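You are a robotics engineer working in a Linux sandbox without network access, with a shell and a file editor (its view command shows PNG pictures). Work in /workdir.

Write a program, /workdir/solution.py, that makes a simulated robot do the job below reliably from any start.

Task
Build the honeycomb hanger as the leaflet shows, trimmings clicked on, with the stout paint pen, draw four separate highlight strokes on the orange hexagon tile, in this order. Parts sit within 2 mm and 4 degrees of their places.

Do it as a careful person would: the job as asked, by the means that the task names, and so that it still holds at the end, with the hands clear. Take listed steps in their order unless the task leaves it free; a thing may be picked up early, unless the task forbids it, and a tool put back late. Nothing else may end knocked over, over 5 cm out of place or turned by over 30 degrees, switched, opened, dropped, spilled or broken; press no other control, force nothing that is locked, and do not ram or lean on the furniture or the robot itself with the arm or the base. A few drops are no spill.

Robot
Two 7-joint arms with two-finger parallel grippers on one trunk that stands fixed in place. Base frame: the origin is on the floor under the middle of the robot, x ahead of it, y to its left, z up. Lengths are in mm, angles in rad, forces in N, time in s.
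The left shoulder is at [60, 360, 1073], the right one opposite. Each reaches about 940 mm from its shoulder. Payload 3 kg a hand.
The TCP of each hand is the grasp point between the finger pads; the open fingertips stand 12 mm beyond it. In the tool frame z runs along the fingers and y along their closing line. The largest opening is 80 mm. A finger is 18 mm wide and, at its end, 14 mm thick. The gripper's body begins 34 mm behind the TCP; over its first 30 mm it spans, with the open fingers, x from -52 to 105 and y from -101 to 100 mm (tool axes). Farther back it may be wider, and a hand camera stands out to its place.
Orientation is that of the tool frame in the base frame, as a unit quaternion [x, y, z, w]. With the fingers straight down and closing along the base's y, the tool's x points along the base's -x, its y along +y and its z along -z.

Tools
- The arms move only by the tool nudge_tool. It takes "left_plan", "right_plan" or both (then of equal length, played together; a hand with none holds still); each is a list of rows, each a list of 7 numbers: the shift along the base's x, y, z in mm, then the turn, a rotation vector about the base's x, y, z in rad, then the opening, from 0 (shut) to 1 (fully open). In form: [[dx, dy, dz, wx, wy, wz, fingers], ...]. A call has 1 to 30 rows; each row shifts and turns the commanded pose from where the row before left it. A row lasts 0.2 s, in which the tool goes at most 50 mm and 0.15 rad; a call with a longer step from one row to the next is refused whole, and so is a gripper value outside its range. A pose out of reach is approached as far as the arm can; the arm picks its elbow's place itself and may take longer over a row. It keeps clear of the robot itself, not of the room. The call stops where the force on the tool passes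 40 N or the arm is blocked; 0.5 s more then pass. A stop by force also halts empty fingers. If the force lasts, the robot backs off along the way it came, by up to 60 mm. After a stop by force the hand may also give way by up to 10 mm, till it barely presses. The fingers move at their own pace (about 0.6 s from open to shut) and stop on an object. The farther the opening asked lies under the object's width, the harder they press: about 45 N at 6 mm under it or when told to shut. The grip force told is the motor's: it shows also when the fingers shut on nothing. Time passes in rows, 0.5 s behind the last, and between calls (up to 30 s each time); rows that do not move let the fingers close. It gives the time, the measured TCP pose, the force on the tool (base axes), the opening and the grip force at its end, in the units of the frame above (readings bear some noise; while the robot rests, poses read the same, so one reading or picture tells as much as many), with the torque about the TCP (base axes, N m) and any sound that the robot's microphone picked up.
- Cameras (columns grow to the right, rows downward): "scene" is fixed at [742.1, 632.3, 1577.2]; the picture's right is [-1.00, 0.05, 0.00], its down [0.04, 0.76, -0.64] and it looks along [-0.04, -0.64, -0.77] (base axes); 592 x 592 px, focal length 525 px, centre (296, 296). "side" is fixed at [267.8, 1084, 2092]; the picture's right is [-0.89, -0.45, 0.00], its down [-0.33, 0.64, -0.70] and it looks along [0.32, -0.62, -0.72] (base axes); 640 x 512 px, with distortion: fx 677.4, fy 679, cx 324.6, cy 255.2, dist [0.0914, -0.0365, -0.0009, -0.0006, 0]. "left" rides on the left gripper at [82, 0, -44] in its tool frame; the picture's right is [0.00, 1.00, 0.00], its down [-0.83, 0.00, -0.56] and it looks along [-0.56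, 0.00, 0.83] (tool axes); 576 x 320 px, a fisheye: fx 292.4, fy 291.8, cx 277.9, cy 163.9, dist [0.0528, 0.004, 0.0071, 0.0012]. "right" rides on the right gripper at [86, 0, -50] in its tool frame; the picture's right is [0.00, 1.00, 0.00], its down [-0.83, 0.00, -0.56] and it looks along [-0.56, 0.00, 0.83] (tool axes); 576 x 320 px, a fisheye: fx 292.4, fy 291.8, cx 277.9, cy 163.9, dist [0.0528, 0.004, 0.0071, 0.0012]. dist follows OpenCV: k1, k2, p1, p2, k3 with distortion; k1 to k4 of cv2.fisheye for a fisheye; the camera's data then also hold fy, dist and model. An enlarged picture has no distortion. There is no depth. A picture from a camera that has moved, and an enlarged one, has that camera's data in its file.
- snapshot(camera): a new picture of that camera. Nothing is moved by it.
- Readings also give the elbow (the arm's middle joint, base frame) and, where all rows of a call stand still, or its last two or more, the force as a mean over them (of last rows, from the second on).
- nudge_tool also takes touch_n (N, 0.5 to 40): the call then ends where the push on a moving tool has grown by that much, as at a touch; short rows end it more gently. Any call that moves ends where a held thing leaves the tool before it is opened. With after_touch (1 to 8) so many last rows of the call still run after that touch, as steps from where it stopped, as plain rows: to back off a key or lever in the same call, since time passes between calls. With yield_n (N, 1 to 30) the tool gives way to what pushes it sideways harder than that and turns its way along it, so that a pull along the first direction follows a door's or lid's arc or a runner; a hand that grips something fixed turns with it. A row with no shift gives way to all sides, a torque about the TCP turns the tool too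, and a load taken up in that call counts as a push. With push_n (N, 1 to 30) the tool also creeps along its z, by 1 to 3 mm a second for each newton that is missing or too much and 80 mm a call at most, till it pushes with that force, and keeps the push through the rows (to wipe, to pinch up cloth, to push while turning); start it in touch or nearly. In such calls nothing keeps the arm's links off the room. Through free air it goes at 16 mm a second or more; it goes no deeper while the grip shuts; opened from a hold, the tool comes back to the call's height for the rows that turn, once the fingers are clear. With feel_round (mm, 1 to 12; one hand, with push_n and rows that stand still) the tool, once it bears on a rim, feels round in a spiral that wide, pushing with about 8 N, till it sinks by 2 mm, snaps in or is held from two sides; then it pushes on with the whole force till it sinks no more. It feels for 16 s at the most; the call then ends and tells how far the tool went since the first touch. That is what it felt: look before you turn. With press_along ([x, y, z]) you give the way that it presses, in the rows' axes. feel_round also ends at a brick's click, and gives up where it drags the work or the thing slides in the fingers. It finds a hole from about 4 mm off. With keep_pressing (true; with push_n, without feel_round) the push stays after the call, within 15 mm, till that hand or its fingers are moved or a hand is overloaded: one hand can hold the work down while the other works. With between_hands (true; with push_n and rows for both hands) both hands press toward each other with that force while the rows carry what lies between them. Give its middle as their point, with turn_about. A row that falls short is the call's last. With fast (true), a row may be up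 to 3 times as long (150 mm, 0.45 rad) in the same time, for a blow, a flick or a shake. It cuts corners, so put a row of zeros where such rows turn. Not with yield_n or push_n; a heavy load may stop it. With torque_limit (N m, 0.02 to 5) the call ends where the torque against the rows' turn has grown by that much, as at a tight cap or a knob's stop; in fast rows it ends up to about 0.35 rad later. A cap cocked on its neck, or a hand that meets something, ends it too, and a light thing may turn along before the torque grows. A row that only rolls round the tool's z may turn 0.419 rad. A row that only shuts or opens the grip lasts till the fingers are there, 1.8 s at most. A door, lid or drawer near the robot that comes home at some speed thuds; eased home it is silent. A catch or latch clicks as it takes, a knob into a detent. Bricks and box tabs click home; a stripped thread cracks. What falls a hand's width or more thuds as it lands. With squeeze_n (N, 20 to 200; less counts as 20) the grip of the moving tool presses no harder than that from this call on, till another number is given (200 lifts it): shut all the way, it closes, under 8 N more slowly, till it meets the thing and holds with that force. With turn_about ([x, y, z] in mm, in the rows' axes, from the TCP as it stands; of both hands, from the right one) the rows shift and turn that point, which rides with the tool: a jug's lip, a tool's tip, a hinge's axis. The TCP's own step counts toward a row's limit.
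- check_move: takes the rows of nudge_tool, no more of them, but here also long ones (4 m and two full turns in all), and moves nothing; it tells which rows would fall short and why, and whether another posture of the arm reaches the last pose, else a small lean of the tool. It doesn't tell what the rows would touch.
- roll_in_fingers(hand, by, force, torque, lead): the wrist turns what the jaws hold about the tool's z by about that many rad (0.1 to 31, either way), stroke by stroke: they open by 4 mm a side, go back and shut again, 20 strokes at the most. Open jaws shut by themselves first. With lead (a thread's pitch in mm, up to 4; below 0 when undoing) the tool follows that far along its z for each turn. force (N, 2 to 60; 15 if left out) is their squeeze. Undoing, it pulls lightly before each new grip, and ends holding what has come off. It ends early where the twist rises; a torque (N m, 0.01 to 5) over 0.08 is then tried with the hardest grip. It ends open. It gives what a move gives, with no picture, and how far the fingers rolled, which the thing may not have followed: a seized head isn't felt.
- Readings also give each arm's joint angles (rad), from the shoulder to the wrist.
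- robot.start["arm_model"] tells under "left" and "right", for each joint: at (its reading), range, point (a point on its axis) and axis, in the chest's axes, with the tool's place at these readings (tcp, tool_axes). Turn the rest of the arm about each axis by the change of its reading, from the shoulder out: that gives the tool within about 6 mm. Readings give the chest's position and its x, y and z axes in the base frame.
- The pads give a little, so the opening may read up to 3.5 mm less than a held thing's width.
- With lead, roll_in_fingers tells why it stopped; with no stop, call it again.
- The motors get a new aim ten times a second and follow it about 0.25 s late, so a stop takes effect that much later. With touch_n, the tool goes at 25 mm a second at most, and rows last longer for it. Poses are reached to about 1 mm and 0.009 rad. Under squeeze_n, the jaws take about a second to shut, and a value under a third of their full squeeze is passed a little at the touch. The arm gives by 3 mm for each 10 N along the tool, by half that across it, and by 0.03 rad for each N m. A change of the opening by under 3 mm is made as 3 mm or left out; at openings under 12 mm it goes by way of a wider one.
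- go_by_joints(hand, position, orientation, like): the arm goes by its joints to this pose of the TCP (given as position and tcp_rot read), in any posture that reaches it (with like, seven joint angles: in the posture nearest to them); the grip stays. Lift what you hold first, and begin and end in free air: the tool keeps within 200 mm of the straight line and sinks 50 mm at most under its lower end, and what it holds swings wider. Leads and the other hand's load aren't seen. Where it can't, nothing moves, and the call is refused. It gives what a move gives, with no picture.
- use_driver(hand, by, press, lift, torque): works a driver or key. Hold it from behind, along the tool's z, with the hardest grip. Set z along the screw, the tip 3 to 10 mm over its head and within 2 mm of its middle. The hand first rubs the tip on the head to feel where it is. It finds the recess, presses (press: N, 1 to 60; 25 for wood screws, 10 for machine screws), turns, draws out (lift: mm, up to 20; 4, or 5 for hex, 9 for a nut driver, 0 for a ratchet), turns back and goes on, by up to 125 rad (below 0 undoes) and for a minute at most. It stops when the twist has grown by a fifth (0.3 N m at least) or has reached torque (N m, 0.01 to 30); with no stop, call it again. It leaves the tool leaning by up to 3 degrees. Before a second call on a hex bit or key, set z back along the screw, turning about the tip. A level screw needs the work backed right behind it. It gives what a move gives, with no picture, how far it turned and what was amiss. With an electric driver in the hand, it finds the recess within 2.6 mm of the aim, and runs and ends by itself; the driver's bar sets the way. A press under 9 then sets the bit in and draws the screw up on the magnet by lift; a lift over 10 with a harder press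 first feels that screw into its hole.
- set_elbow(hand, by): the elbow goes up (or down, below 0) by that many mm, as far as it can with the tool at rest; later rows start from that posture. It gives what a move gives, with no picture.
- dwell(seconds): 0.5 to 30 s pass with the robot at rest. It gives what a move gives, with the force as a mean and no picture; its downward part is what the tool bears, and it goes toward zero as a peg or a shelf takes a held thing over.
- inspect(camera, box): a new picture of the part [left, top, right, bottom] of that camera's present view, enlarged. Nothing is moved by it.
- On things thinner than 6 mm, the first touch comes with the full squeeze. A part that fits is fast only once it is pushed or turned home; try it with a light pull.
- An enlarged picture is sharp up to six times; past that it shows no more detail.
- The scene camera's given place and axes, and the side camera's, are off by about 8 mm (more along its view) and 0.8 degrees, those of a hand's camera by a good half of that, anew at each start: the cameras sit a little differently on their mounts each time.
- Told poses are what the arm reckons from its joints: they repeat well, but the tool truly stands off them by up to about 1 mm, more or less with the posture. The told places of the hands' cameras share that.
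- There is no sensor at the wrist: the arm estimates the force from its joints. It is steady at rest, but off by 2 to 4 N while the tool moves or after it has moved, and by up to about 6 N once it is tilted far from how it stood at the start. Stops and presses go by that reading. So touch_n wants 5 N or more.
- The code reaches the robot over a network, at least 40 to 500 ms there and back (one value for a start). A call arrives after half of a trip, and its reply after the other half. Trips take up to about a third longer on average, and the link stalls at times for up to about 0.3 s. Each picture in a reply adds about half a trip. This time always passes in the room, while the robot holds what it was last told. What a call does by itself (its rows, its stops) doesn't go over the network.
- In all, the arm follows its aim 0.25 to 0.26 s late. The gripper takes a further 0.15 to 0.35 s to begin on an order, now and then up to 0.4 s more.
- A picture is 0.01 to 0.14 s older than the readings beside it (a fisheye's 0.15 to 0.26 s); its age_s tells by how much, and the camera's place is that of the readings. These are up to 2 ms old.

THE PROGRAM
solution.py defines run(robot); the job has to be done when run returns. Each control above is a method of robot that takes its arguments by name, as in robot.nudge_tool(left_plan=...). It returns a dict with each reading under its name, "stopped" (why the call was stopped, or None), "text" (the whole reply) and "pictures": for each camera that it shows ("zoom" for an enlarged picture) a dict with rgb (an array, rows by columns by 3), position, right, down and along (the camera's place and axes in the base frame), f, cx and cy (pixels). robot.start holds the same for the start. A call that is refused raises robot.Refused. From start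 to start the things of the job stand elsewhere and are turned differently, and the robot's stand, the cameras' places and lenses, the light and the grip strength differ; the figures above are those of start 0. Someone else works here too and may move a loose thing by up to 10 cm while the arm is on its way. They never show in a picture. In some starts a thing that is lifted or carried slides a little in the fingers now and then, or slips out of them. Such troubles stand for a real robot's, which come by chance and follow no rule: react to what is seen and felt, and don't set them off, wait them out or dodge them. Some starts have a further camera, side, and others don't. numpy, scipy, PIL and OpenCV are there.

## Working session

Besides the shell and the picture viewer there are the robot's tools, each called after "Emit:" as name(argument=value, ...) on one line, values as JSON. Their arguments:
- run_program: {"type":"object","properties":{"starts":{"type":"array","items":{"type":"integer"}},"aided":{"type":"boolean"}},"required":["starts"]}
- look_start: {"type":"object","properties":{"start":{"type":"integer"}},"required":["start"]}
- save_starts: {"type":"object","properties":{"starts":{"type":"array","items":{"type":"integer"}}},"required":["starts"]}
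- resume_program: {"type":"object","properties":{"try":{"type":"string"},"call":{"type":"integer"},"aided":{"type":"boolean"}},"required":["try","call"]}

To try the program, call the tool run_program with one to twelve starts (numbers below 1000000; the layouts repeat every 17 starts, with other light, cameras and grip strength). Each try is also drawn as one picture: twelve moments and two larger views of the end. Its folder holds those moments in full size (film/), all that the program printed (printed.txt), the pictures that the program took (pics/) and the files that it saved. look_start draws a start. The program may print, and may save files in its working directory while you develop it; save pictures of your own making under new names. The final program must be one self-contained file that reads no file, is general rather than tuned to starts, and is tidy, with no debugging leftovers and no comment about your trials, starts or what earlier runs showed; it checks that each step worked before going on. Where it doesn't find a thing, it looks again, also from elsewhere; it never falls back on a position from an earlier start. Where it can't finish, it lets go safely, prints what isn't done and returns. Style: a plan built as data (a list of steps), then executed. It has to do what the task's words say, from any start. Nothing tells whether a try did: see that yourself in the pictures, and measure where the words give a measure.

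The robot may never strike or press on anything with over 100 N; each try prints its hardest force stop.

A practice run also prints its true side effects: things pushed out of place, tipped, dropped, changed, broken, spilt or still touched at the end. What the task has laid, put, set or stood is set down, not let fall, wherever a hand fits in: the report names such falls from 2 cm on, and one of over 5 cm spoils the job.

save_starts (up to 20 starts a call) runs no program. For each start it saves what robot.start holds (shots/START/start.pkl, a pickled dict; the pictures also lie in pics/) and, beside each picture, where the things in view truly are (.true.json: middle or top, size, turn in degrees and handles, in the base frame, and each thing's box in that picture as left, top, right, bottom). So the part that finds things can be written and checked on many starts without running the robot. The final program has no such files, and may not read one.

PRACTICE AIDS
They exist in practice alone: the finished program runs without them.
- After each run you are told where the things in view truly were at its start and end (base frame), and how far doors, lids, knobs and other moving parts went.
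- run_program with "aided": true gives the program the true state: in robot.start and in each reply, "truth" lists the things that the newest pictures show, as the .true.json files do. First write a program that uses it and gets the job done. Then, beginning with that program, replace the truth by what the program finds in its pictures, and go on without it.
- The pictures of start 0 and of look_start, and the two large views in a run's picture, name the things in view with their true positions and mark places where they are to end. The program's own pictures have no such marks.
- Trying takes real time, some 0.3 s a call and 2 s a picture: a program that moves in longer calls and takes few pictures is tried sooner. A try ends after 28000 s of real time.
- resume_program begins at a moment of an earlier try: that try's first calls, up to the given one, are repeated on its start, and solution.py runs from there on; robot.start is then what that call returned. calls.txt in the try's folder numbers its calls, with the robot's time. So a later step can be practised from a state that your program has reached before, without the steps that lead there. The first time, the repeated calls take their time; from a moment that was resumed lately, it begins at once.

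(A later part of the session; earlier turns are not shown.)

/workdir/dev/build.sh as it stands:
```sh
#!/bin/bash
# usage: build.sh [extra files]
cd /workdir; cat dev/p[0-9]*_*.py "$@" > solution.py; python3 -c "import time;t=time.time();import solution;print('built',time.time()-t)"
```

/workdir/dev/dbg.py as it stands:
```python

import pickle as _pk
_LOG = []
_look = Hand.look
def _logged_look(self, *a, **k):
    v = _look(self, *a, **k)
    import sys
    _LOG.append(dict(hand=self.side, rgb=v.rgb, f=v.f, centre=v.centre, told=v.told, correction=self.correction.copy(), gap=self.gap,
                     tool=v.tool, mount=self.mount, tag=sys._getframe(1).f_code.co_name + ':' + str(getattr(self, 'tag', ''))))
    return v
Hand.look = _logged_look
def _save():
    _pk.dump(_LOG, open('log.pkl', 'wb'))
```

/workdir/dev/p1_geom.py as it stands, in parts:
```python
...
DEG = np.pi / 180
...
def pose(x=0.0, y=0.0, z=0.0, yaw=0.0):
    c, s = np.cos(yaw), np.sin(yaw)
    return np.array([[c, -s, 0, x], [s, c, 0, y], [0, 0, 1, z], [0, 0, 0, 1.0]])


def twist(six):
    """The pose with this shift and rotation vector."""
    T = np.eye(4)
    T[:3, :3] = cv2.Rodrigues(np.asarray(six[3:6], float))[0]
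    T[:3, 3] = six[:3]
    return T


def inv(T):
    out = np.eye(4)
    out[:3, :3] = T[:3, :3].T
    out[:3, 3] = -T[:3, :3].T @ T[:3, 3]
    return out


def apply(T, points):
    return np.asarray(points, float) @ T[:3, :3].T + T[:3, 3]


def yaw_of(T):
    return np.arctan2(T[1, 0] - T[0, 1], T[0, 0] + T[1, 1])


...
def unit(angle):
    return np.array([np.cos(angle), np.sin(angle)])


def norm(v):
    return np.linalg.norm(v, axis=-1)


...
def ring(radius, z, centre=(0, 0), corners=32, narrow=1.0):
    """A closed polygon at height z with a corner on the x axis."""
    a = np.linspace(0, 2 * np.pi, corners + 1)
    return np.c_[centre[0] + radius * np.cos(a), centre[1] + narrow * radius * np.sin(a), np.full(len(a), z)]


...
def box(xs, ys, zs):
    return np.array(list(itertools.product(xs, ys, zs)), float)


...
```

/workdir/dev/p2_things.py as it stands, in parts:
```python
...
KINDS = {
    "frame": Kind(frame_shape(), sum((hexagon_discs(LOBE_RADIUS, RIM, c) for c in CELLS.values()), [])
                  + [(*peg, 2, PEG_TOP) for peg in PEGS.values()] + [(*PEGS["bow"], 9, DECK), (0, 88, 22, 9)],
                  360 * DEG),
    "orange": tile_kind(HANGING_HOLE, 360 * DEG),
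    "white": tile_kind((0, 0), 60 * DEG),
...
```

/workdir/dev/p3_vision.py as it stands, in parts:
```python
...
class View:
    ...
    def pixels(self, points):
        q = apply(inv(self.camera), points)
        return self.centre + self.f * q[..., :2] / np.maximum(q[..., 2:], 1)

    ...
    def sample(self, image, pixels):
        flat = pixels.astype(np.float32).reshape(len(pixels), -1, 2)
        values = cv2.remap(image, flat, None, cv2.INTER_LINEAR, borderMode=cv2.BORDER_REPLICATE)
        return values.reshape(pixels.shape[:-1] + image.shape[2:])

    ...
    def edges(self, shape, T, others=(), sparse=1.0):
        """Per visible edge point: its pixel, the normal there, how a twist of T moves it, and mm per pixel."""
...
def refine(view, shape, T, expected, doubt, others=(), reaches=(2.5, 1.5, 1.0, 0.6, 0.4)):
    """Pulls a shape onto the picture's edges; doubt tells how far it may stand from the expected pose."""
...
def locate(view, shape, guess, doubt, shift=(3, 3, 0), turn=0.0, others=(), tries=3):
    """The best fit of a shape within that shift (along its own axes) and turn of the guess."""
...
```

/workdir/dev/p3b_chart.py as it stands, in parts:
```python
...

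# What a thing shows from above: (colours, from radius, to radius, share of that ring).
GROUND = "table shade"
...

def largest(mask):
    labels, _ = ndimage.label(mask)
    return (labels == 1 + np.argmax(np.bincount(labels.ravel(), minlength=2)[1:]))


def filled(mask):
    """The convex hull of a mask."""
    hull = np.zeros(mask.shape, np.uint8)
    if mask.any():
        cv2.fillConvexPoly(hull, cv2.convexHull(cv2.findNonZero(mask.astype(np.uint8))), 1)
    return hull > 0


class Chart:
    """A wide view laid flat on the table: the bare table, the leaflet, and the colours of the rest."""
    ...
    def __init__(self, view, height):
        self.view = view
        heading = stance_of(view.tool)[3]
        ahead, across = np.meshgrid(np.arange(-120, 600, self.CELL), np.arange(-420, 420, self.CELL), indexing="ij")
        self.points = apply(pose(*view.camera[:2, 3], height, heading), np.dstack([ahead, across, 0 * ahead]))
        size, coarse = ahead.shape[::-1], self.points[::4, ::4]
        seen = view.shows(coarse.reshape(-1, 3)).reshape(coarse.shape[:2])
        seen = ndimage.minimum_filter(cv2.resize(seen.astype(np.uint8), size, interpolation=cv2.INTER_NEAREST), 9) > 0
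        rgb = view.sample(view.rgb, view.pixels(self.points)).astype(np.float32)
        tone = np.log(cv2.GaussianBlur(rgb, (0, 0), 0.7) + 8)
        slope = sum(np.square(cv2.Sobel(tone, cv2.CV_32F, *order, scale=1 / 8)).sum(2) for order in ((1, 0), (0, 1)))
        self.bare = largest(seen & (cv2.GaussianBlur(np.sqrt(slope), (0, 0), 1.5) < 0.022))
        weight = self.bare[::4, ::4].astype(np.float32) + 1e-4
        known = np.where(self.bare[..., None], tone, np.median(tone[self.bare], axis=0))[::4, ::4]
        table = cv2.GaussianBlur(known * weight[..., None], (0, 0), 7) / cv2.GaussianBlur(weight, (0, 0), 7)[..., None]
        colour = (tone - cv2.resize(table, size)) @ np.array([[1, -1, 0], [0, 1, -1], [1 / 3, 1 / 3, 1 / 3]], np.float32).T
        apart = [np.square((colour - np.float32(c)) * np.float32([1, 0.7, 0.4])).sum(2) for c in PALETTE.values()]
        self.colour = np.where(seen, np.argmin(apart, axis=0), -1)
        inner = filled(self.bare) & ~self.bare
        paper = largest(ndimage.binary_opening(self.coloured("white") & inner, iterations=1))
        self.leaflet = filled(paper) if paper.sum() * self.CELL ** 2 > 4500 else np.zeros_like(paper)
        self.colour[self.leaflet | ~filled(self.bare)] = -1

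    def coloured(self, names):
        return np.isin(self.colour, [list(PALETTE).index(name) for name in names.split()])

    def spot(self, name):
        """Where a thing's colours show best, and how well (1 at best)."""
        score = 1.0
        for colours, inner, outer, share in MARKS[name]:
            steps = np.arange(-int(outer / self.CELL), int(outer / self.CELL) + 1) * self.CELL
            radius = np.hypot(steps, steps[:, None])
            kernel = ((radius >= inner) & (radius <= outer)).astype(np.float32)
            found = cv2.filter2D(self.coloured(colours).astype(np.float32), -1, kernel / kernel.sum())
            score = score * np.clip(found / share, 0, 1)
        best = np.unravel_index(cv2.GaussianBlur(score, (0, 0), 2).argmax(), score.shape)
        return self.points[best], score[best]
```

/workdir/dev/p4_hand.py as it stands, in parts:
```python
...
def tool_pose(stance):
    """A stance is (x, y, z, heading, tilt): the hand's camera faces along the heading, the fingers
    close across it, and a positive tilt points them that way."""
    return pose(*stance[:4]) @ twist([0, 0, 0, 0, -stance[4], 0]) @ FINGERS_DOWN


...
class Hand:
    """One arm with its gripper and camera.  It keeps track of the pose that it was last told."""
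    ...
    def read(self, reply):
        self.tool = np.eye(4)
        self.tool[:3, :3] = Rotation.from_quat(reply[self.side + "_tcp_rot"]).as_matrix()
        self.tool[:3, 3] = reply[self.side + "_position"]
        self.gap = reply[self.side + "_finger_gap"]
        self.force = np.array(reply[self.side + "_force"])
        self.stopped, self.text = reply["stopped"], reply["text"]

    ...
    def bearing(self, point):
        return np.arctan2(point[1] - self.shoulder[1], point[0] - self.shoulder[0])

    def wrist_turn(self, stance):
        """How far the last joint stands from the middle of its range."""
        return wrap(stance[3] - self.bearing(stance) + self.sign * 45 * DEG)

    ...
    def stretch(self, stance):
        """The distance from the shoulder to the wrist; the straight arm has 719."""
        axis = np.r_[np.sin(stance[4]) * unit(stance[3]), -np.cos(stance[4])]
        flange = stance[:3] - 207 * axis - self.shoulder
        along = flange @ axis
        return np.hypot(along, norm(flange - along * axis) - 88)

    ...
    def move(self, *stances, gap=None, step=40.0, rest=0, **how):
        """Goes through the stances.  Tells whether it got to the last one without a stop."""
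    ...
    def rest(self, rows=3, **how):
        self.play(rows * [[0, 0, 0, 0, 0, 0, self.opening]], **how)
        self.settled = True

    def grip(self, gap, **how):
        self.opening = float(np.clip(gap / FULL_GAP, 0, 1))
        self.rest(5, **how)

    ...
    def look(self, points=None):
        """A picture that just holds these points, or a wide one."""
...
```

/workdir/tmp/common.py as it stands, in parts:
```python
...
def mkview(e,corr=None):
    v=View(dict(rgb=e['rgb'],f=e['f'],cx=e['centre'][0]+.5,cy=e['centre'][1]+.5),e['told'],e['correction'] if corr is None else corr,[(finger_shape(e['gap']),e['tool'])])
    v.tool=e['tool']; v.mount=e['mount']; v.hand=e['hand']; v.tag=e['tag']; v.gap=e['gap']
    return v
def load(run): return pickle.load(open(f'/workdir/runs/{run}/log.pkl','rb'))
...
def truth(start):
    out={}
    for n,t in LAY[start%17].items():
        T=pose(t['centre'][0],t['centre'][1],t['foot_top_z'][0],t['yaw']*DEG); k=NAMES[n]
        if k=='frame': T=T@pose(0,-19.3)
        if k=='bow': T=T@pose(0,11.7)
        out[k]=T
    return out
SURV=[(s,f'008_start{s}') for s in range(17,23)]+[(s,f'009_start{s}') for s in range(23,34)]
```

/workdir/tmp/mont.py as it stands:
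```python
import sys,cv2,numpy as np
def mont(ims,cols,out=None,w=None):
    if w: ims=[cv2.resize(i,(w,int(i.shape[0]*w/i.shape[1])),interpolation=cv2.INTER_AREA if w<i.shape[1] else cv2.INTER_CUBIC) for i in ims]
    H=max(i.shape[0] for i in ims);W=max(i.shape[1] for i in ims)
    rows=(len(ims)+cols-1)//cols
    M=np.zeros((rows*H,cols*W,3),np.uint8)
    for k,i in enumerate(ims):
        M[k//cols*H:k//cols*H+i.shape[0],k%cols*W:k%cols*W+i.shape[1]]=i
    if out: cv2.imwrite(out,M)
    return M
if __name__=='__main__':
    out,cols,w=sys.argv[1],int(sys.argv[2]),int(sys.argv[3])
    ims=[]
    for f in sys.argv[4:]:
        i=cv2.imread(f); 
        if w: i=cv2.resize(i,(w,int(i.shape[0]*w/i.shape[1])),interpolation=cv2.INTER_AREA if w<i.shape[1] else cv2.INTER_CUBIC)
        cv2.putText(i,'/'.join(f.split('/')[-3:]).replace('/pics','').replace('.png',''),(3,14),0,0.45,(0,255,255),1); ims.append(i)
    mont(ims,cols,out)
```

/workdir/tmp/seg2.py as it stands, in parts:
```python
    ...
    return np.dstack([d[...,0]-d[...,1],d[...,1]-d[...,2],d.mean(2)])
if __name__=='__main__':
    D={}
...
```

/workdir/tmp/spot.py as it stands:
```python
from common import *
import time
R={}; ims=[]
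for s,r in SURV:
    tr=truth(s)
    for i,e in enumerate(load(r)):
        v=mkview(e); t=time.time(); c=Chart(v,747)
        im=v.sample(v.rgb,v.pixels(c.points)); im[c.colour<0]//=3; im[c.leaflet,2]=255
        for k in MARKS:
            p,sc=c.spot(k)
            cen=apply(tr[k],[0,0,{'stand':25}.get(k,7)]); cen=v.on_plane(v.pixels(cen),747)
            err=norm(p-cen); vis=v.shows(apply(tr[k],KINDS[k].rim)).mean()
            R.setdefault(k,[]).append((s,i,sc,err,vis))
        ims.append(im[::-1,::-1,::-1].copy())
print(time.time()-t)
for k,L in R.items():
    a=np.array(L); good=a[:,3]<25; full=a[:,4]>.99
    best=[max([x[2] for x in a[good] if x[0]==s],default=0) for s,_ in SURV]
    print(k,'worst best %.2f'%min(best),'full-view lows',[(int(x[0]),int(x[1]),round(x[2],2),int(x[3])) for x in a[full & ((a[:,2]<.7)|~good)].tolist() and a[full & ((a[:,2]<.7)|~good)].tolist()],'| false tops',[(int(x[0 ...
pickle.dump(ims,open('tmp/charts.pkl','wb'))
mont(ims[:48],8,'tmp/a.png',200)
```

```bash
cd /workdir; python3 - <<'E'
s=open('tmp/common.py').read()
s=s.replace("        out[k]=T\n","        out[k]=T\n    if 'stand' not in out: out['stand']=out['pen'].copy(); out['stand'][2,3]=740\n")
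open('tmp/common.py','w').write(s)
E
python3 tmp/spot.py
```

```text
0.4178640842437744
frame worst best 1.00 full-view lows [] | false tops [(22, 2, 0.88, 31), (31, 0, 0.86, 43), (23, 0, 0.78, 51), (20, 2, 0.74, 50)] err 13.2
orange worst best 0.90 full-view lows [] | false tops [(17, 3, 0.02, 449), (18, 3, 0.02, 569), (26, 2, 0.01, 472), (28, 3, 0.01, 437)] err 11.5
white worst best 1.00 full-view lows [(18, 0, 1.0, 275)] | false tops [(17, 2, 1.0, 391), (18, 0, 1.0, 275), (18, 3, 0.98, 656), (26, 2, 0.84, 491)] err 19.0
teal worst best 1.00 full-view lows [] | false tops [(17, 1, 0.0, 575), (17, 0, 0.0, 566), (18, 0, 0.0, 352), (18, 1, 0.0, 167)] err 14.6
bead worst best 1.00 full-view lows [(29, 1, 0.0, 246), (32, 0, 0.0, 264)] | false tops [(18, 3, 0.22, 444), (17, 2, 0.0, 1099), (18, 2, 0.0, 1065), (19, 2, 0.0, 1150)] err 9.6
sunflower worst best 0.81 full-view lows [] | false tops [(23, 1, 0.35, 384), (27, 1, 0.29, 403), (26, 0, 0.25, 485), (29, 0, 0.22, 527)] err 10.7
bee worst best 0.00 full-view lows [(18, 1, 0.66, 6), (20, 3, 0.82, 243), (23, 0, 0.6, 11), (23, 1, 0.91, 532), (27, 1, 0.93, 347), (28, 1, 0.93, 480), (29, 1, 0.92, 101), (33, 1, 0.87, 234), (33, 3, 0.6, 8)] | false tops [(20, 2, 0.98, 234), (28, 2, 0.97, 446), (17, 3, 0.95, 682), (26, 2, 0.94, 633)] err 11.8
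bow worst best 0.00 full-view lows [(17, 3, 0.69, 5), (18, 3, 0.92, 279), (19, 3, 0.39, 1), (20, 2, 0.53, 93), (20, 3, 0.75, 163), (21, 3, 0.65, 7), (22, 3, 0.64, 410), (23, 1, 0.69, 7), (23, 3, 0.59, 318), (24, 2, 0.56, 213), (24, 3, 0.81, 222), (26, 2, 0.8, 129), (27, 1, 0.34, 8), (27, 3, 0.75, 357), (28, 2, 0.75, 154), (29, 1, 0.23, 3), (29, 3, 0.98, 591), (30, 2, 0.68, 103), (30, 3, 0.61, 176), (31, 2, 0.78, 127), (32, 3, 0.84, 345), (33, 1, 0.38, 13)] | false tops [(29, 3, 0.98, 591), (19, 2, 0.97, 174), (18, 3, 0.92, 279), (21, 2, 0.9, 202)] err 14.3
stand worst best 1.00 full-view lows [(28, 3, 1.0, 25), (29, 3, 1.0, 27), (30, 2, 1.0, 25)] | false tops [(28, 3, 1.0, 25), (29, 3, 1.0, 27), (30, 2, 1.0, 25), (21, 1, 0.46, 645)] err 24.7
```

View /workdir/tmp/a.png

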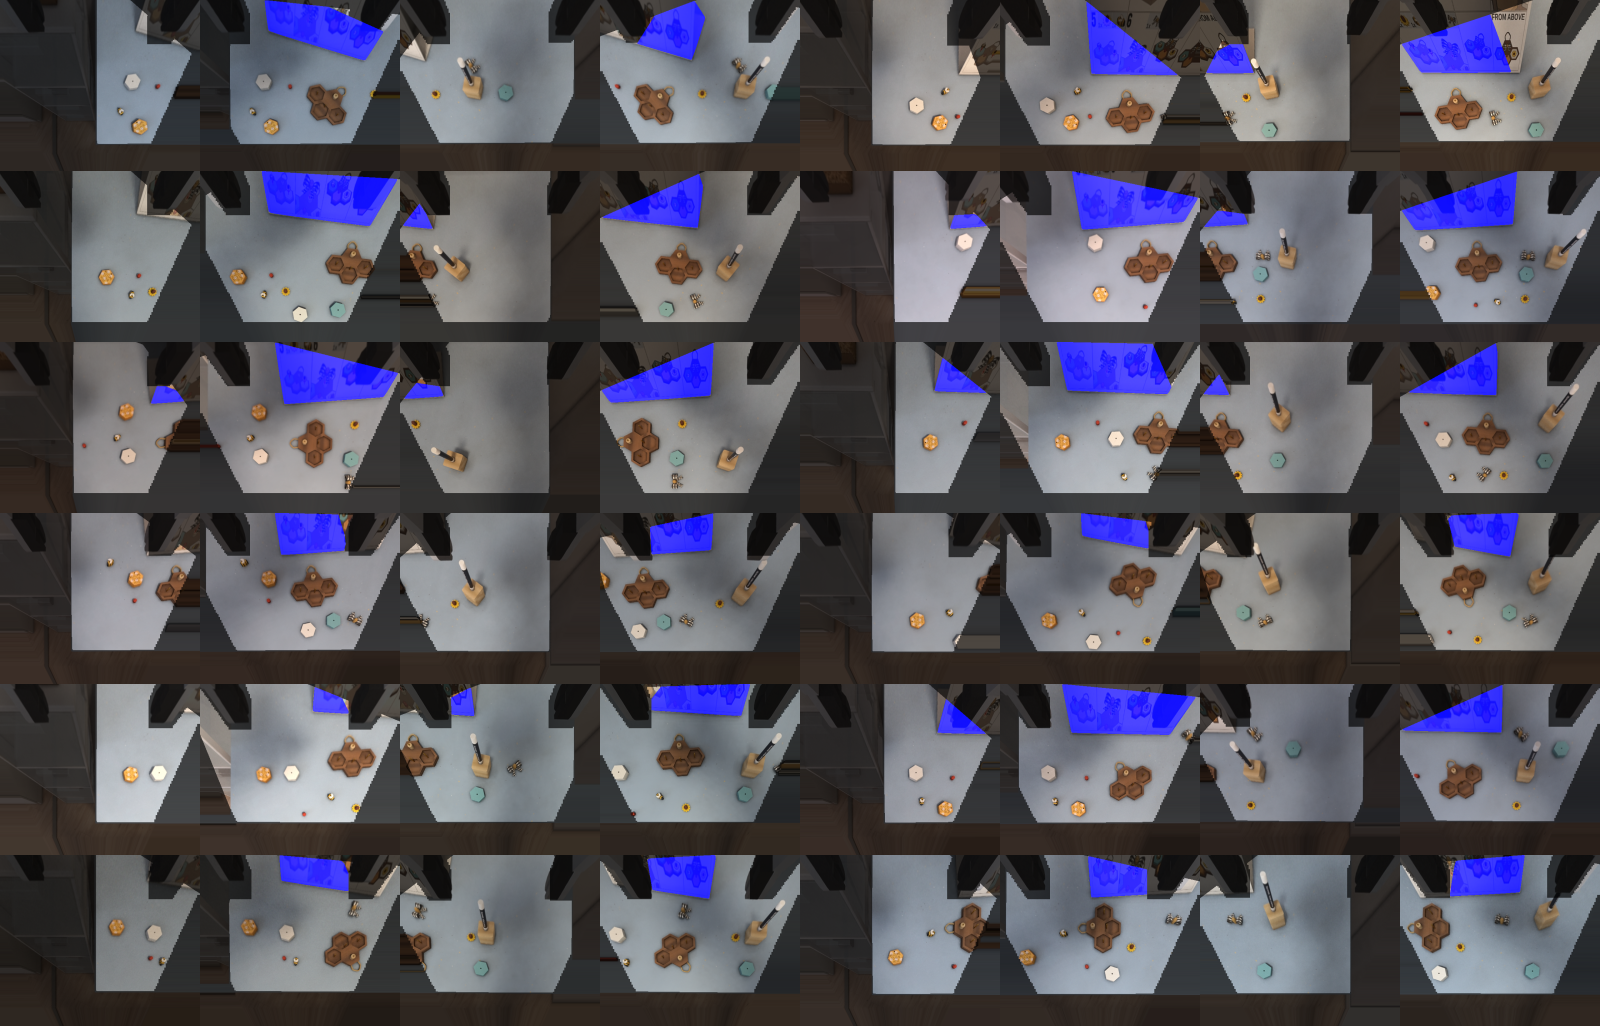

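```bash
cd /workdir; python3 - <<'E'
s=open('dev/p3b_chart.py').read()
a=s.index('# What a thing shows'); b=s.index('def largest')
s=s[:a]+'''# What a thing shows from above: (colours, from radius, to radius, least and usual share of that ring).
GROUND = "table shade"
MARKS = {
    "frame": [("brown", 0, 60, 0.5, 0.95)],
    "orange": [("orange", 0, 30, 0.3, 0.75)],
    "white": [("white", 0, 30, 0.4, 0.9), (GROUND, 40, 46, 0.2, 0.5)],
    "teal": [("teal", 0, 30, 0.4, 0.95)],
    "bead": [("red", 0, 8, 0.3, 0.85)],
    "sunflower": [("yellow orange", 9, 17, 0.4, 0.8), ("brown red", 0, 6, 0.3, 0.8)],
    "bee": [("yellow orange", 0, 16, 0.02, 0.15), ("black", 0, 16, 0.0, 0.06), ("white", 0, 9, 0.0, 0.1),
            (GROUND, 21, 28, 0.75, 0.95)],
    "bow": [("orange", 0, 7, 0.2, 0.7), ("black", 10, 28, 0.03, 0.15), ("black white", 18, 30, 0.1, 0.25),
            (GROUND + " black white", 14, 40, 0.75, 0.92)],
    "stand": [("tan", 0, 32, 0.4, 0.9)],
}


'''+s[b:]
a=s.index('        inner = filled'); b=s.index('    def coloured')
s=s[:a]+'''        self.colour[~filled(self.bare)] = -1
        self.paper = ndimage.binary_opening(self.coloured("white"))
        labels, count = ndimage.label((self.colour >= 0) & ~self.bare)
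        for k, cut in enumerate(ndimage.find_objects(labels), 1):
            mine = labels[cut] == k
            around = tuple(slice(max(0, c.start - 1), c.stop + 1) for c in cut)
            big = (self.paper[cut] & mine).sum() * self.CELL ** 2 > 4500
            cut_off = np.any(self.colour[around][ndimage.binary_dilation(labels[around] == k)] < 0)
            if not (big or cut_off and ahead[cut].max() > 400):
                self.paper[cut] &= ~mine
        self.paper &= ~self.bare
        self.colour[filled(self.paper)] = -1

'''+s[b:]
s=s.replace("for colours, inner, outer, share in","for colours, inner, outer, least, usual in").replace("np.clip(found / share, 0, 1)","np.clip((found - least) / (usual - least), 0, 1)")
open('dev/p3b_chart.py','w').write(s)
E
sed -i 's/im\[c.leaflet,2\]=255/im[c.paper,2]=255/' tmp/spot.py; python3 tmp/spot.py
```

```text
0.42898106575012207
frame worst best 1.00 full-view lows [] | false tops [(22, 2, 0.69, 31), (31, 0, 0.65, 43), (23, 0, 0.48, 52), (20, 2, 0.39, 49)] err 13.2
orange worst best 0.66 full-view lows [(20, 1, 0.66, 8), (25, 0, 0.7, 3)] | false tops [(17, 2, 0.0, 1133), (17, 3, 0.0, 859), (18, 2, 0.0, 1134), (18, 3, 0.0, 861)] err 11.5
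white worst best 1.00 full-view lows [] | false tops [(28, 2, 0.03, 553), (17, 2, 0.0, 1206), (17, 3, 0.0, 944), (18, 2, 0.0, 1242)] err 19.0
teal worst best 1.00 full-view lows [(30, 2, 0.58, 14)] | false tops [(17, 0, 0.0, 566), (17, 1, 0.0, 373), (18, 0, 0.0, 352), (18, 1, 0.0, 167)] err 14.0
bead worst best 0.76 full-view lows [(25, 3, 0.39, 5), (29, 1, 0.0, 246), (32, 0, 0.0, 264)] | false tops [(17, 2, 0.0, 1099), (18, 2, 0.0, 1065), (18, 3, 0.0, 794), (19, 2, 0.0, 1150)] err 9.6
sunflower worst best 0.71 full-view lows [(21, 1, 0.65, 7), (21, 2, 0.61, 8), (27, 2, 0.68, 3), (31, 1, 0.7, 10)] | false tops [(23, 1, 0.05, 496), (27, 1, 0.03, 642), (26, 0, 0.02, 484), (29, 0, 0.01, 527)] err 10.8
bee worst best 0.75 full-view lows [(31, 0, 0.6, 4)] | false tops [(24, 2, 0.55, 498), (28, 2, 0.52, 446), (24, 3, 0.49, 511), (20, 2, 0.49, 234)] err 13.4
bow worst best 0.03 full-view lows [(17, 2, 0.47, 6), (17, 3, 0.32, 6), (18, 3, 0.36, 7), (19, 3, 0.38, 3), (20, 2, 0.51, 5), (20, 3, 0.34, 4), (22, 3, 0.7, 3), (23, 1, 0.53, 7), (23, 3, 0.57, 3), (24, 3, 0.53, 2), (26, 2, 0.0, 796), (26, 3, 0.03, 13), (27, 1, 0.0, 524), (27, 3, 0.14, 3), (28, 1, 0.38, 8), (28, 3, 0.53, 2), (29, 1, 0.24, 1), (29, 3, 0.0, 7), (30, 1, 0.58, 8), (30, 2, 0.48, 10), (30, 3, 0.52, 8), (31, 3, 0.7, 2), (33, 1, 0.34, 11), (33, 3, 0.3, 3)] | false tops [(17, 0, 0.0, 542), (17, 1, 0.0, 440), (18, 0, 0.0, 252), (18, 1, 0.0, 260)] err 13.1
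stand worst best 1.00 full-view lows [] | false tops [(17, 0, 0.0, 513), (17, 1, 0.0, 357), (18, 0, 0.0, 497), (18, 1, 0.0, 349)] err 23.8
```

```bash
cd /workdir; cat > tmp/spot2.py <<'E'
from common import *
PC=np.array([(120,120,150),(70,70,90),(255,255,255),(0,0,0),(0,200,200),(255,140,0),(255,255,0),(255,0,0),(110,60,20),(220,180,130),(255,0,255)],np.uint8)
ims=[]
for k,cases in (('bow',[(17,2),(17,3),(18,3),(19,3),(26,2),(26,3),(27,1),(27,3),(29,1),(29,3)]),('bee',[(31,0),(23,0),(23,1),(18,1),(33,3)])):
  for s,i in cases:
    e=load(dict(SURV)[s])[i]; v=mkview(e); c=Chart(v,747); d=norm(c.points[...,:2]-truth(s)[k][:2,3]); a,b=np.unravel_index(d.argmin(),d.shape)
    sl=slice(max(0,a-35),a+35),slice(max(0,b-35),b+35)
    ims+= [v.sample(v.rgb,v.pixels(c.points))[sl][...,::-1],PC[c.colour[sl]][...,::-1]]
for s,i in [(24,2),(28,2),(20,2)]:
    e=load(dict(SURV)[s])[i]; v=mkview(e); c=Chart(v,747); d=norm(c.points-c.spot('bee')[0]); a,b=np.unravel_index(d.argmin(),d.shape)
    sl=slice(max(0,a-35),a+35),slice(max(0,b-35),b+35)
    ims+= [v.sample(v.rgb,v.pixels(c.points))[sl][...,::-1],PC[c.colour[sl]][...,::-1]]
mont([np.ascontiguousarray(i) for i in ims],8,'tmp/a.png',175)
E
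python3 tmp/spot2.py
```

```text
(no output)
```

View /workdir/tmp/a.png

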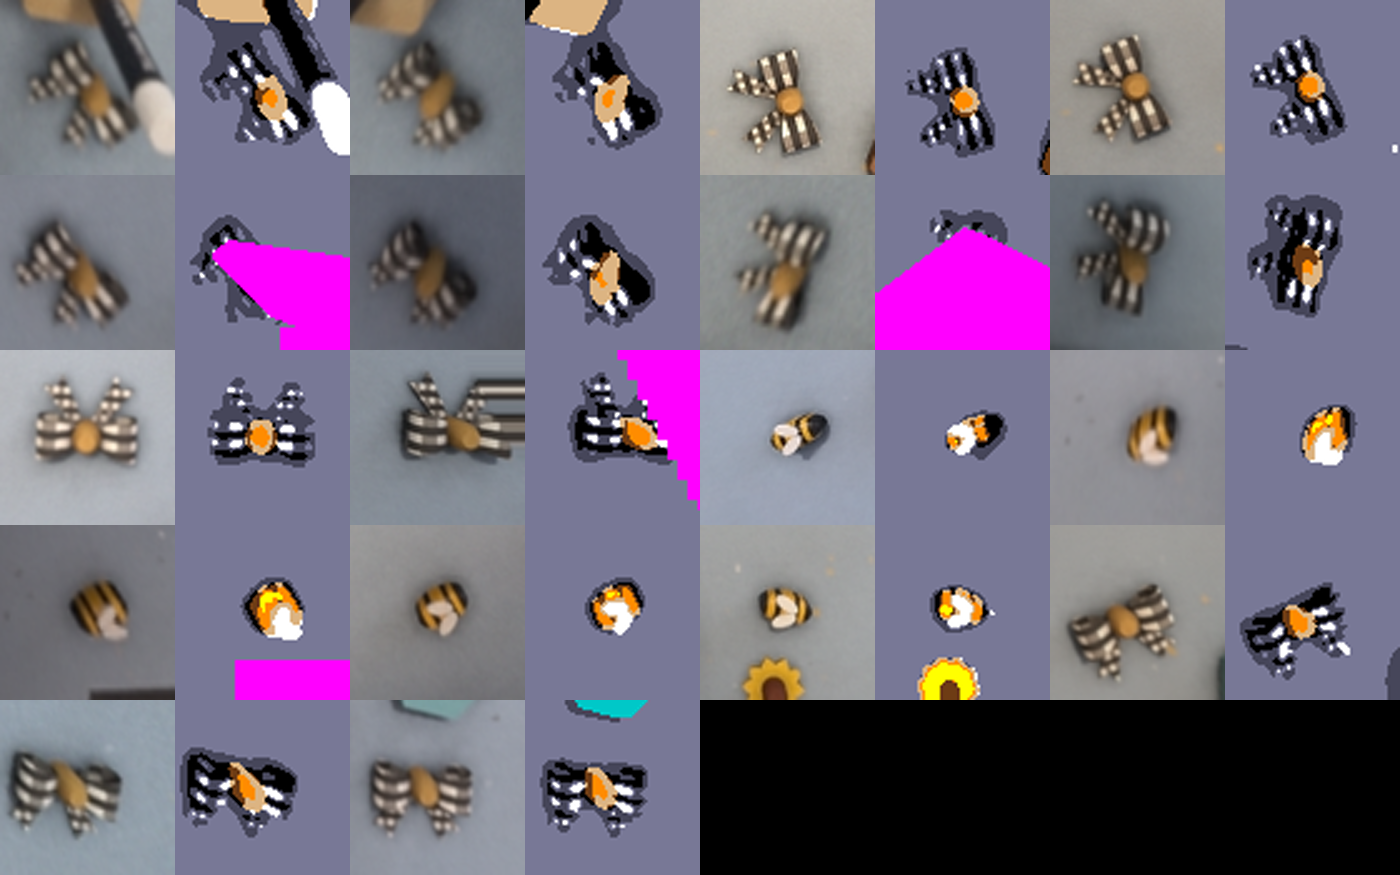

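```bash
cd /workdir; python3 - <<'E'
s=open('dev/p3b_chart.py').read()
a=s.index('    "bee": [('); b=s.index('    "stand": [(')
s=s[:a]+'''    "bee": [("yellow orange tan", 0, 16, 0.05, 0.2), ("black", 0, 16, 0.0, 0.04), ("white", 0, 12, 0.05, 0.2),
            (GROUND, 21, 28, 0.8, 0.97), ("table", 18, 28, 0.4, 0.75)],
    "bow": [("orange tan brown", 0, 8, 0.4, 0.85), ("black", 10, 28, 0.02, 0.1), ("black white shade", 14, 28, 0.25, 0.5),
            (GROUND + " black white", 14, 40, 0.8, 0.93)],
'''+s[b:]
s=s.replace('self.paper = ndimage.binary_opening(self.coloured("white"))','self.paper = cv2.GaussianBlur(self.coloured("white").astype(np.float32), (0, 0), 3) > 0.6')
s=s.replace('("orange", 0, 30, 0.3, 0.75)','("orange", 0, 30, 0.25, 0.6), ("orange tan white", 0, 30, 0.5, 0.9)')
open('dev/p3b_chart.py','w').write(s)
E
python3 tmp/spot.py
```

```text
0.49909138679504395
frame worst best 1.00 full-view lows [(29, 3, 0.72, 36)] | false tops [(29, 3, 0.72, 36), (22, 2, 0.69, 31), (31, 0, 0.65, 43), (23, 0, 0.48, 52)] err 13.2
orange worst best 0.99 full-view lows [] | false tops [(17, 2, 0.0, 1133), (17, 3, 0.0, 859), (18, 2, 0.0, 1134), (18, 3, 0.0, 861)] err 12.9
white worst best 1.00 full-view lows [(25, 3, 0.51, 7), (29, 3, 0.0, 861)] | false tops [(28, 2, 0.03, 553), (17, 2, 0.0, 1206), (17, 3, 0.0, 944), (18, 2, 0.0, 1242)] err 14.4
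teal worst best 1.00 full-view lows [(30, 2, 0.58, 14)] | false tops [(17, 0, 0.0, 566), (17, 1, 0.0, 373), (18, 0, 0.0, 352), (18, 1, 0.0, 167)] err 14.0
bead worst best 0.76 full-view lows [(25, 3, 0.39, 5), (29, 1, 0.0, 246), (32, 0, 0.0, 264)] | false tops [(17, 2, 0.0, 1099), (18, 2, 0.0, 1065), (18, 3, 0.0, 794), (19, 2, 0.0, 1150)] err 9.6
sunflower worst best 0.71 full-view lows [(21, 1, 0.65, 7), (21, 2, 0.61, 8), (27, 2, 0.68, 3), (31, 1, 0.7, 10)] | false tops [(23, 1, 0.05, 496), (27, 1, 0.03, 642), (26, 0, 0.02, 484), (29, 0, 0.01, 527)] err 10.8
bee worst best 1.00 full-view lows [] | false tops [(20, 2, 0.41, 234), (30, 3, 0.41, 376), (24, 3, 0.36, 514), (23, 3, 0.36, 518)] err 14.1
bow worst best 1.00 full-view lows [(29, 3, 0.0, 761)] | false tops [(25, 3, 0.02, 76), (29, 2, 0.02, 565), (18, 2, 0.0, 216), (32, 2, 0.0, 275)] err 11.7
stand worst best 1.00 full-view lows [] | false tops [(30, 1, 0.2, 669), (17, 0, 0.0, 513), (17, 1, 0.0, 357), (18, 0, 0.0, 497)] err 23.2
```

```bash
cd /workdir
cat > dev/x_data.py <<'E'


NAMES={'honeycomb frame':'frame','teal hexagon tile':'teal','orange hexagon tile':'orange','white hexagon tile':'white','red bead':'bead','small sunflower':'sunflower','gingham bow':'bow','resin bee':'bee','stout paint pen':'pen','pen stand':'stand'}
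def tr(robot):
    out={}
    for t in robot.start['truth']:
        T=pose(t['centre'][0],t['centre'][1],t['foot_top_z'][0],t['yaw']*DEG); k=NAMES[t['name']]
        if k=='frame': T=T@pose(0,-19.3)
        if k=='bow': T=T@pose(0,11.7)
        out[k]=T
    return out
def aimed(target, heading, tilt, angle, height):
    T=tool_pose(np.array([0,0,height,heading,tilt])); cam=apply(T,[86,0,-50])
    hit=cam[:2]+unit(heading)*np.tan(angle)*(cam[2]-target[2])
    return np.r_[target[:2]-hit,height,heading,tilt]
def run(robot):
    H=[Hand(robot,s) for s in ('left','right')]
    T=tr(robot)
    def shoot(h,k,dh,tilt,angle,z=910,half=None,mid=8):
        p=T[k][:3,3]+[0,0,mid]
        st=aimed(p,h.bearing(p)+dh*DEG,tilt*DEG,angle*DEG,z)
        if h.stretch(st)>705 or abs(h.wrist_turn(st))>150*DEG or st[0]>870: print('skip',h.side,k,dh,tilt,angle); return
        h.tag=k
        if not h.move(st,rest=5): print('miss',h.side,k,dh,tilt,angle,h.text[:200]); return
        r=half or KINDS[k].radius+10
        h.look(p+np.vstack([ring(r,-mid),ring(r,mid+4)]))
    for h in H: h.move(np.array([450,h.sign*450,1050,0,0]),gap=80)
    for h in H:
        h.move(np.array([600,h.sign*300,1000,0,0]),rest=3)
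        for g in (80,50,20,0):
            h.tag='fingers'; h.grip(g); h.rest(3)
            h.look(apply(h.tool,box([-15,15],[-g/2-25,g/2+25],[-20,20])))
        h.grip(80)
        for dh,tilt,ang in [(-100,0,35),(-90,20,50),(-50,0,30),(0,0,40),(0,25,55),(0,-15,15),(0,10,25),(50,0,30),(90,20,50),(100,0,35)]:
            shoot(h,'frame',dh,tilt,ang,half=112)
        if len(T) and abs(T['frame'][1,3]-117)<10:
          for k in (('bead','bee','orange') if h.sign>0 else ('bow','sunflower')):
            for dh,tilt,ang in [(-95,0,40),(-60,25,65),(0,-10,8),(0,10,45),(50,25,65),(95,0,40)]: shoot(h,k,dh,tilt,ang)
          if h.sign<0:
            for dh,tilt,ang in [(-80,25,60),(0,0,15),(0,25,65),(80,25,60)]: shoot(h,'pen',dh,tilt,ang,z=930,half=45,mid=62)
        h.move(np.r_[h.stance[:2],1000,0,0]); h.move(np.array([450,h.sign*450,1050,0,0]),gap=80)
    _save()
E
dev/build.sh dev/dbg.py dev/x_data.py
```

```text
built 0.5447516441345215
```

Emit:
run_program(starts=[30,26,27], aided=true)

```text
start 30: the program ran to its end; ended at 225 s after 124 calls; force stops 0; side effects: none; picture: runs/010_start30/film.png
truly, at the start (base frame, mm): honeycomb frame middle [742.0, 99.0, 753.0], turned -157.0 degrees; teal hexagon tile middle [884.0, -133.0, 747.0], turned 80.0 degrees; orange hexagon tile middle [772.0, 361.0, 747.0], turned 2.0 degrees; white hexagon tile middle [661.0, 413.0, 747.0], turned -1.0 degrees; red bead middle [665.0, 279.0, 747.0], turned 123.0 degrees; small sunflower middle [673.0, -347.0, 747.0], turned 15.0 degrees; gingham bow middle [733.0, -123.0, 748.0], turned 79.0 degrees; resin bee middle [804.0, 261.0, 747.0], turned -51.0 degrees; stout paint pen middle [764.0, -249.0, 811.0], turned -80.0 degrees; pen stand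 middle [763.0, -250.0, 763.0], turned -80.0 degrees
truly, at the end (base frame, mm): honeycomb frame middle [742.0, 99.0, 753.0], turned -157.0 degrees; teal hexagon tile middle [884.0, -133.0, 747.0], turned 80.0 degrees; orange hexagon tile middle [772.0, 361.0, 747.0], turned 2.0 degrees; white hexagon tile middle [661.0, 413.0, 747.0], turned -1.0 degrees; red bead middle [665.0, 279.0, 747.0], turned 123.0 degrees; small sunflower middle [673.0, -347.0, 747.0], turned 15.0 degrees; gingham bow middle [733.0, -123.0, 748.0], turned 79.0 degrees; resin bee middle [804.0, 261.0, 747.0], turned -51.0 degrees; stout paint pen middle [764.0, -249.0, 811.0], turned -80.0 degrees
skip left bee 0 -10 8
skip left orange 0 -10 8
skip right frame -100 0 35
skip right frame -90 20 50
skip right frame -50 0 30
skip right frame 0 -15 15
skip right frame 0 10 25
skip right frame 50 0 30
skip right frame 90 20 50
skip right frame 100 0 35

start 26: the program ran to its end; ended at 140 s after 70 calls; force stops 0; side effects: none; picture: runs/010_start26/film.png
truly, at the start (base frame, mm): honeycomb frame middle [734.0, 28.0, 753.0], turned -59.0 degrees; teal hexagon tile middle [851.0, -398.0, 747.0], turned -86.0 degrees; orange hexagon tile middle [608.0, 239.0, 747.0], turned -172.0 degrees; white hexagon tile middle [758.0, 362.0, 747.0], turned 123.0 degrees; red bead middle [740.0, 205.0, 747.0], turned 23.0 degrees; small sunflower middle [617.0, -218.0, 747.0], turned 85.0 degrees; gingham bow middle [922.0, -239.0, 748.0], turned 45.0 degrees; resin bee middle [641.0, 337.0, 747.0], turned -179.0 degrees; stout paint pen middle [748.0, -247.0, 811.0], turned -97.0 degrees
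truly, at the end (base frame, mm): honeycomb frame middle [734.0, 28.0, 753.0], turned -59.0 degrees; teal hexagon tile middle [851.0, -398.0, 747.0], turned -86.0 degrees; orange hexagon tile middle [608.0, 239.0, 747.0], turned -172.0 degrees; white hexagon tile middle [758.0, 362.0, 747.0], turned 123.0 degrees; red bead middle [740.0, 205.0, 747.0], turned 23.0 degrees; small sunflower middle [617.0, -218.0, 747.0], turned 85.0 degrees; gingham bow middle [922.0, -239.0, 748.0], turned 45.0 degrees; resin bee middle [641.0, 337.0, 747.0], turned -179.0 degrees; stout paint pen middle [748.0, -247.0, 811.0], turned -97.0 degrees
skip left frame 0 -15 15
skip right frame 0 -15 15

start 27: the program ran to its end; ended at 106 s after 62 calls; force stops 0; side effects: none; picture: runs/010_start27/film.png
truly, at the start (base frame, mm): honeycomb frame middle [714.0, -55.0, 753.0], turned 123.0 degrees; teal hexagon tile middle [652.0, -351.0, 747.0], turned -162.0 degrees; orange hexagon tile middle [816.0, 357.0, 747.0], turned -153.0 degrees; white hexagon tile middle [793.0, 202.0, 747.0], turned -105.0 degrees; red bead middle [690.0, 213.0, 747.0], turned 160.0 degrees; small sunflower middle [791.0, -305.0, 747.0], turned 104.0 degrees; gingham bow middle [897.0, -88.0, 748.0], turned -17.0 degrees; resin bee middle [677.0, 164.0, 747.0], turned 169.0 degrees; stout paint pen middle [792.0, -377.0, 811.0], turned -95.0 degrees; pen stand middle [791.0, -378.0, 763.0], turned -95.0 degrees
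truly, at the end (base frame, mm): honeycomb frame middle [714.0, -55.0, 753.0], turned 123.0 degrees; teal hexagon tile middle [652.0, -351.0, 747.0], turned -162.0 degrees; orange hexagon tile middle [816.0, 357.0, 747.0], turned -153.0 degrees; white hexagon tile middle [793.0, 202.0, 747.0], turned -105.0 degrees; red bead middle [690.0, 213.0, 747.0], turned 160.0 degrees; small sunflower middle [791.0, -305.0, 747.0], turned 104.0 degrees; gingham bow middle [897.0, -88.0, 748.0], turned -17.0 degrees; resin bee middle [677.0, 164.0, 747.0], turned 169.0 degrees; stout paint pen middle [792.0, -377.0, 811.0], turned -95.0 degrees
skip left frame -100 0 35
skip left frame -90 20 50
skip left frame 0 -15 15
skip left frame 90 20 50
skip left frame 100 0 35
skip right frame 0 -15 15
```

```bash
cd /workdir; cat > tmp/cal2.py <<'E'
from common import *
from scipy.optimize import least_squares
import time
def six(T): return np.r_[T[:3,3],Rotation.from_matrix(T[:3,:3]).as_rotvec()]
def draw(v,shape,T,im=None,col=(0,255,0),others=()):
    im=v.rgb[...,::-1].copy() if im is None else im
    px,n,_,_=v.edges(shape,T,others)
    for p in px: cv2.circle(im,(int(p[0]*16),int(p[1]*16)),12,col,-1,cv2.LINE_AA,4)
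    return im
LOOSE=np.array([20,20,20,.1,.1,.1])
if __name__=='__main__':
  CAL={}; ims=[]
  for s in (30,26,27):
    L=load(f'010_start{s}'); T0=truth(s)['frame']
    for hand in('left','right'):
        obs=[]
        for e in L:
            if e['hand']==hand and e['tag'].endswith(':frame'):
                v=mkview(e); t=time.time(); g=locate(v,KINDS['frame'].shape,T0,np.array([20,20,10,.01,.01,.1]),(16,16,8),3*DEG)
                g=refine(v,KINDS['frame'].shape,g.pose,g.pose,LOOSE,reaches=(1.5,1,.6,.5,.4))
                obs.append((v,inv(v.camera)@g.pose,g)); 
                if s==26 and hand=='left': ims.append(draw(v,KINDS['frame'].shape,g.pose))
        def res(x):
            C=twist(x[:6]); F=pose(*x[6:])
            return np.r_[np.concatenate([six(inv(F)@v.told@C@M)/[.3,.3,.3,.002,.002,.002] for v,M,g in obs]),x[:6]/[8,8,8,.01,.01,.01]]
        r=least_squares(res,np.r_[np.zeros(6),T0[:3,3],yaw_of(T0)],x_scale=[1,1,1,.01,.01,.01,1,1,1,.01])
        x=r.x; print(s,hand,len(obs),'corr',x[:3].round(2),(x[3:6]/DEG).round(2),'frame',x[6:9].round(2),round(x[9]/DEG,2),'true',T0[:3,3].round(1),'t',round(time.time()-t,2))
        for (v,M,g),e in zip(obs,r.fun[:-6].reshape(-1,6)*[.3,.3,.3,.002/DEG,.002/DEG,.002/DEG]): print('   q%.2f n%d'%(g.quality,g.count),e.round(2))
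        CAL[s,hand]=(twist(x[:6]),pose(*x[6:]))
  pickle.dump(CAL,open('tmp/cal2.pkl','wb')); mont(ims[:6],3,'tmp/a.png')
E
python3 tmp/cal2.py
```

```text
30 left 10 corr [-2.11 -1.88  1.94] [0.15 0.14 0.37] frame [734.5  116.51 738.97] -156.57 true [734.5 116.8 740. ] t 0.19
   q0.96 n737 [ 0.1   0.21  0.28  0.17 -0.21 -0.04]
   q0.94 n722 [-0.08  0.15  0.55  0.15 -0.18 -0.01]
   q0.94 n726 [ 0.14 -0.14  0.27  0.1  -0.04  0.04]
   q0.97 n736 [-0.13  0.06  0.05  0.04 -0.06  0.01]
   q0.94 n729 [-0.17 -0.21 -0.43 -0.01 -0.08  0.05]
   q0.94 n692 [ 0.16  0.02  0.12  0.12 -0.1  -0.04]
   q0.98 n709 [ 0.23  0.02 -0.11  0.01 -0.13 -0.  ]
   q0.95 n712 [-0.02  0.01 -0.02  0.03 -0.16  0.  ]
   q0.96 n724 [ 0.05 -0.11 -0.49  0.   -0.21  0.  ]
   q0.97 n725 [-0.28  0.01 -0.23  0.02 -0.21 -0.  ]
30 right 2 corr [ 0.01  7.29 -1.98] [-0.13 -0.1   0.36] frame [732.97 119.89 739.19] -156.37 true [734.5 116.8 740. ] t 0.18
   q0.97 n738 [-0.01  0.16  0.01 -0.03 -0.02 -0.01]
   q0.92 n733 [ 0.01 -0.16 -0.01  0.06  0.03  0.01]
26 left 9 corr [ 2.71  2.91 -0.34] [-0.17 -0.44  0.02] frame [717.09  18.96 739.61] -58.88 true [717.5  18.1 740. ] t 0.29
   q0.96 n727 [-0.21  0.18 -0.13  0.12  0.1  -0.01]
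   q0.96 n727 [-0.13  0.07 -0.43  0.11  0.05  0.  ]
   q0.97 n723 [ 0.22 -0.22 -0.21  0.11  0.03  0.01]
   q0.95 n752 [-0.05  0.05  0.19  0.05  0.01 -0.  ]
   q0.96 n745 [ 0.08  0.16  0.03  0.07 -0.03 -0.02]
   q0.94 n709 [ 0.21  0.04 -0.05  0.14  0.02  0.03]
   q0.96 n711 [-0.   -0.01  0.2   0.05 -0.07 -0.01]
   q0.96 n724 [-0.11 -0.21  0.24  0.06 -0.06 -0.01]
   q0.97 n724 [-0.   -0.06  0.16  0.14 -0.06  0.02]
26 right 9 corr [ 1.96 -1.46 -2.03] [ 0.26  0.44 -0.12] frame [716.46  18.86 739.12] -58.92 true [717.5  18.1 740. ] t 0.2
   q0.97 n710 [-0.11 -0.02 -0.11  0.17  0.01  0.01]
   q0.96 n710 [ 0.21  0.07 -0.37  0.1   0.02  0.01]
   q0.98 n725 [-0.15  0.13 -0.15  0.1   0.04  0.01]
   q0.96 n758 [-0.05 -0.09  0.35 -0.07 -0.04 -0.04]
   q0.92 n755 [ 0.23 -0.2  -0.   -0.07  0.03 -0.  ]
   q0.96 n710 [-0.01 -0.02  0.01 -0.   -0.    0.01]
   q0.94 n723 [-0.01  0.28  0.11  0.12 -0.01  0.  ]
   q0.95 n710 [-0.08 -0.05  0.21  0.1   0.06 -0.  ]
   q0.95 n710 [-0.03 -0.09 -0.05  0.13  0.05  0.  ]
27 left 5 corr [-2.27 -6.17 -3.77] [-0.1  -0.13 -0.24] frame [729.72 -44.81 740.45] 123.02 true [730.2 -43.5 740. ] t 0.25
   q0.91 n723 [ 0.02  0.05 -0.12  0.02  0.13  0.  ]
   q0.94 n752 [-0.09  0.11  0.02  0.02  0.   -0.04]
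   q0.93 n749 [ 0.07 -0.22 -0.22 -0.06 -0.    0.01]
   q0.94 n722 [-0.06  0.08  0.12  0.04 -0.01  0.03]
   q0.97 n727 [ 0.06 -0.01  0.2   0.11  0.04 -0.01]
27 right 9 corr [-1.81  0.88 -9.01] [ 0.02  0.24 -0.37] frame [729.8  -43.3  739.19] 123.05 true [730.2 -43.5 740. ] t 0.26
   q0.95 n738 [ 0.04  0.1  -0.23 -0.01  0.03  0.02]
   q0.95 n709 [-0.16 -0.19 -0.33 -0.03 -0.04  0.  ]
   q0.97 n738 [-0.23  0.05 -0.02  0.07 -0.04  0.  ]
   q0.94 n743 [0.04 0.18 0.08 0.06 0.   0.02]
   q0.96 n760 [ 0.21 -0.01  0.11  0.02 -0.03 -0.01]
   q0.98 n709 [ 0.1   0.11 -0.08  0.01 -0.01  0.01]
   q0.98 n726 [-0.02 -0.03  0.12  0.   -0.02  0.02]
   q0.94 n709 [-0.04 -0.12  0.15 -0.04 -0.07 -0.04]
   q0.95 n711 [ 0.06 -0.08  0.2  -0.04 -0.07 -0.03]
```

```bash
cd /workdir; cat > tmp/v3.py <<'E'
from cal2 import *
ims=[]
for s,hand,gs in ((26,'left',(0,1,2,3)),(30,'right',(0,2))):
    L=[e for e in load(f'010_start{s}') if e['hand']==hand and e['tag'].endswith('fingers')]
    for k in gs: ims.append(L[k]['rgb'][...,::-1].copy()); print(L[k]['gap'],L[k]['f'],L[k]['centre'])
mont(ims,3,'tmp/b.png')
E
python3 tmp/v3.py
```

```text
80.1 331.9 [289.  129.2]
50.0 379.0 [288.1 104.4]
19.9 547.7 [288.3  25.2]
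0.0 771.1 [286.9 -80.3]
80.0 331.9 [291.  124.8]
20.1 540.5 [294.4  20.8]
```

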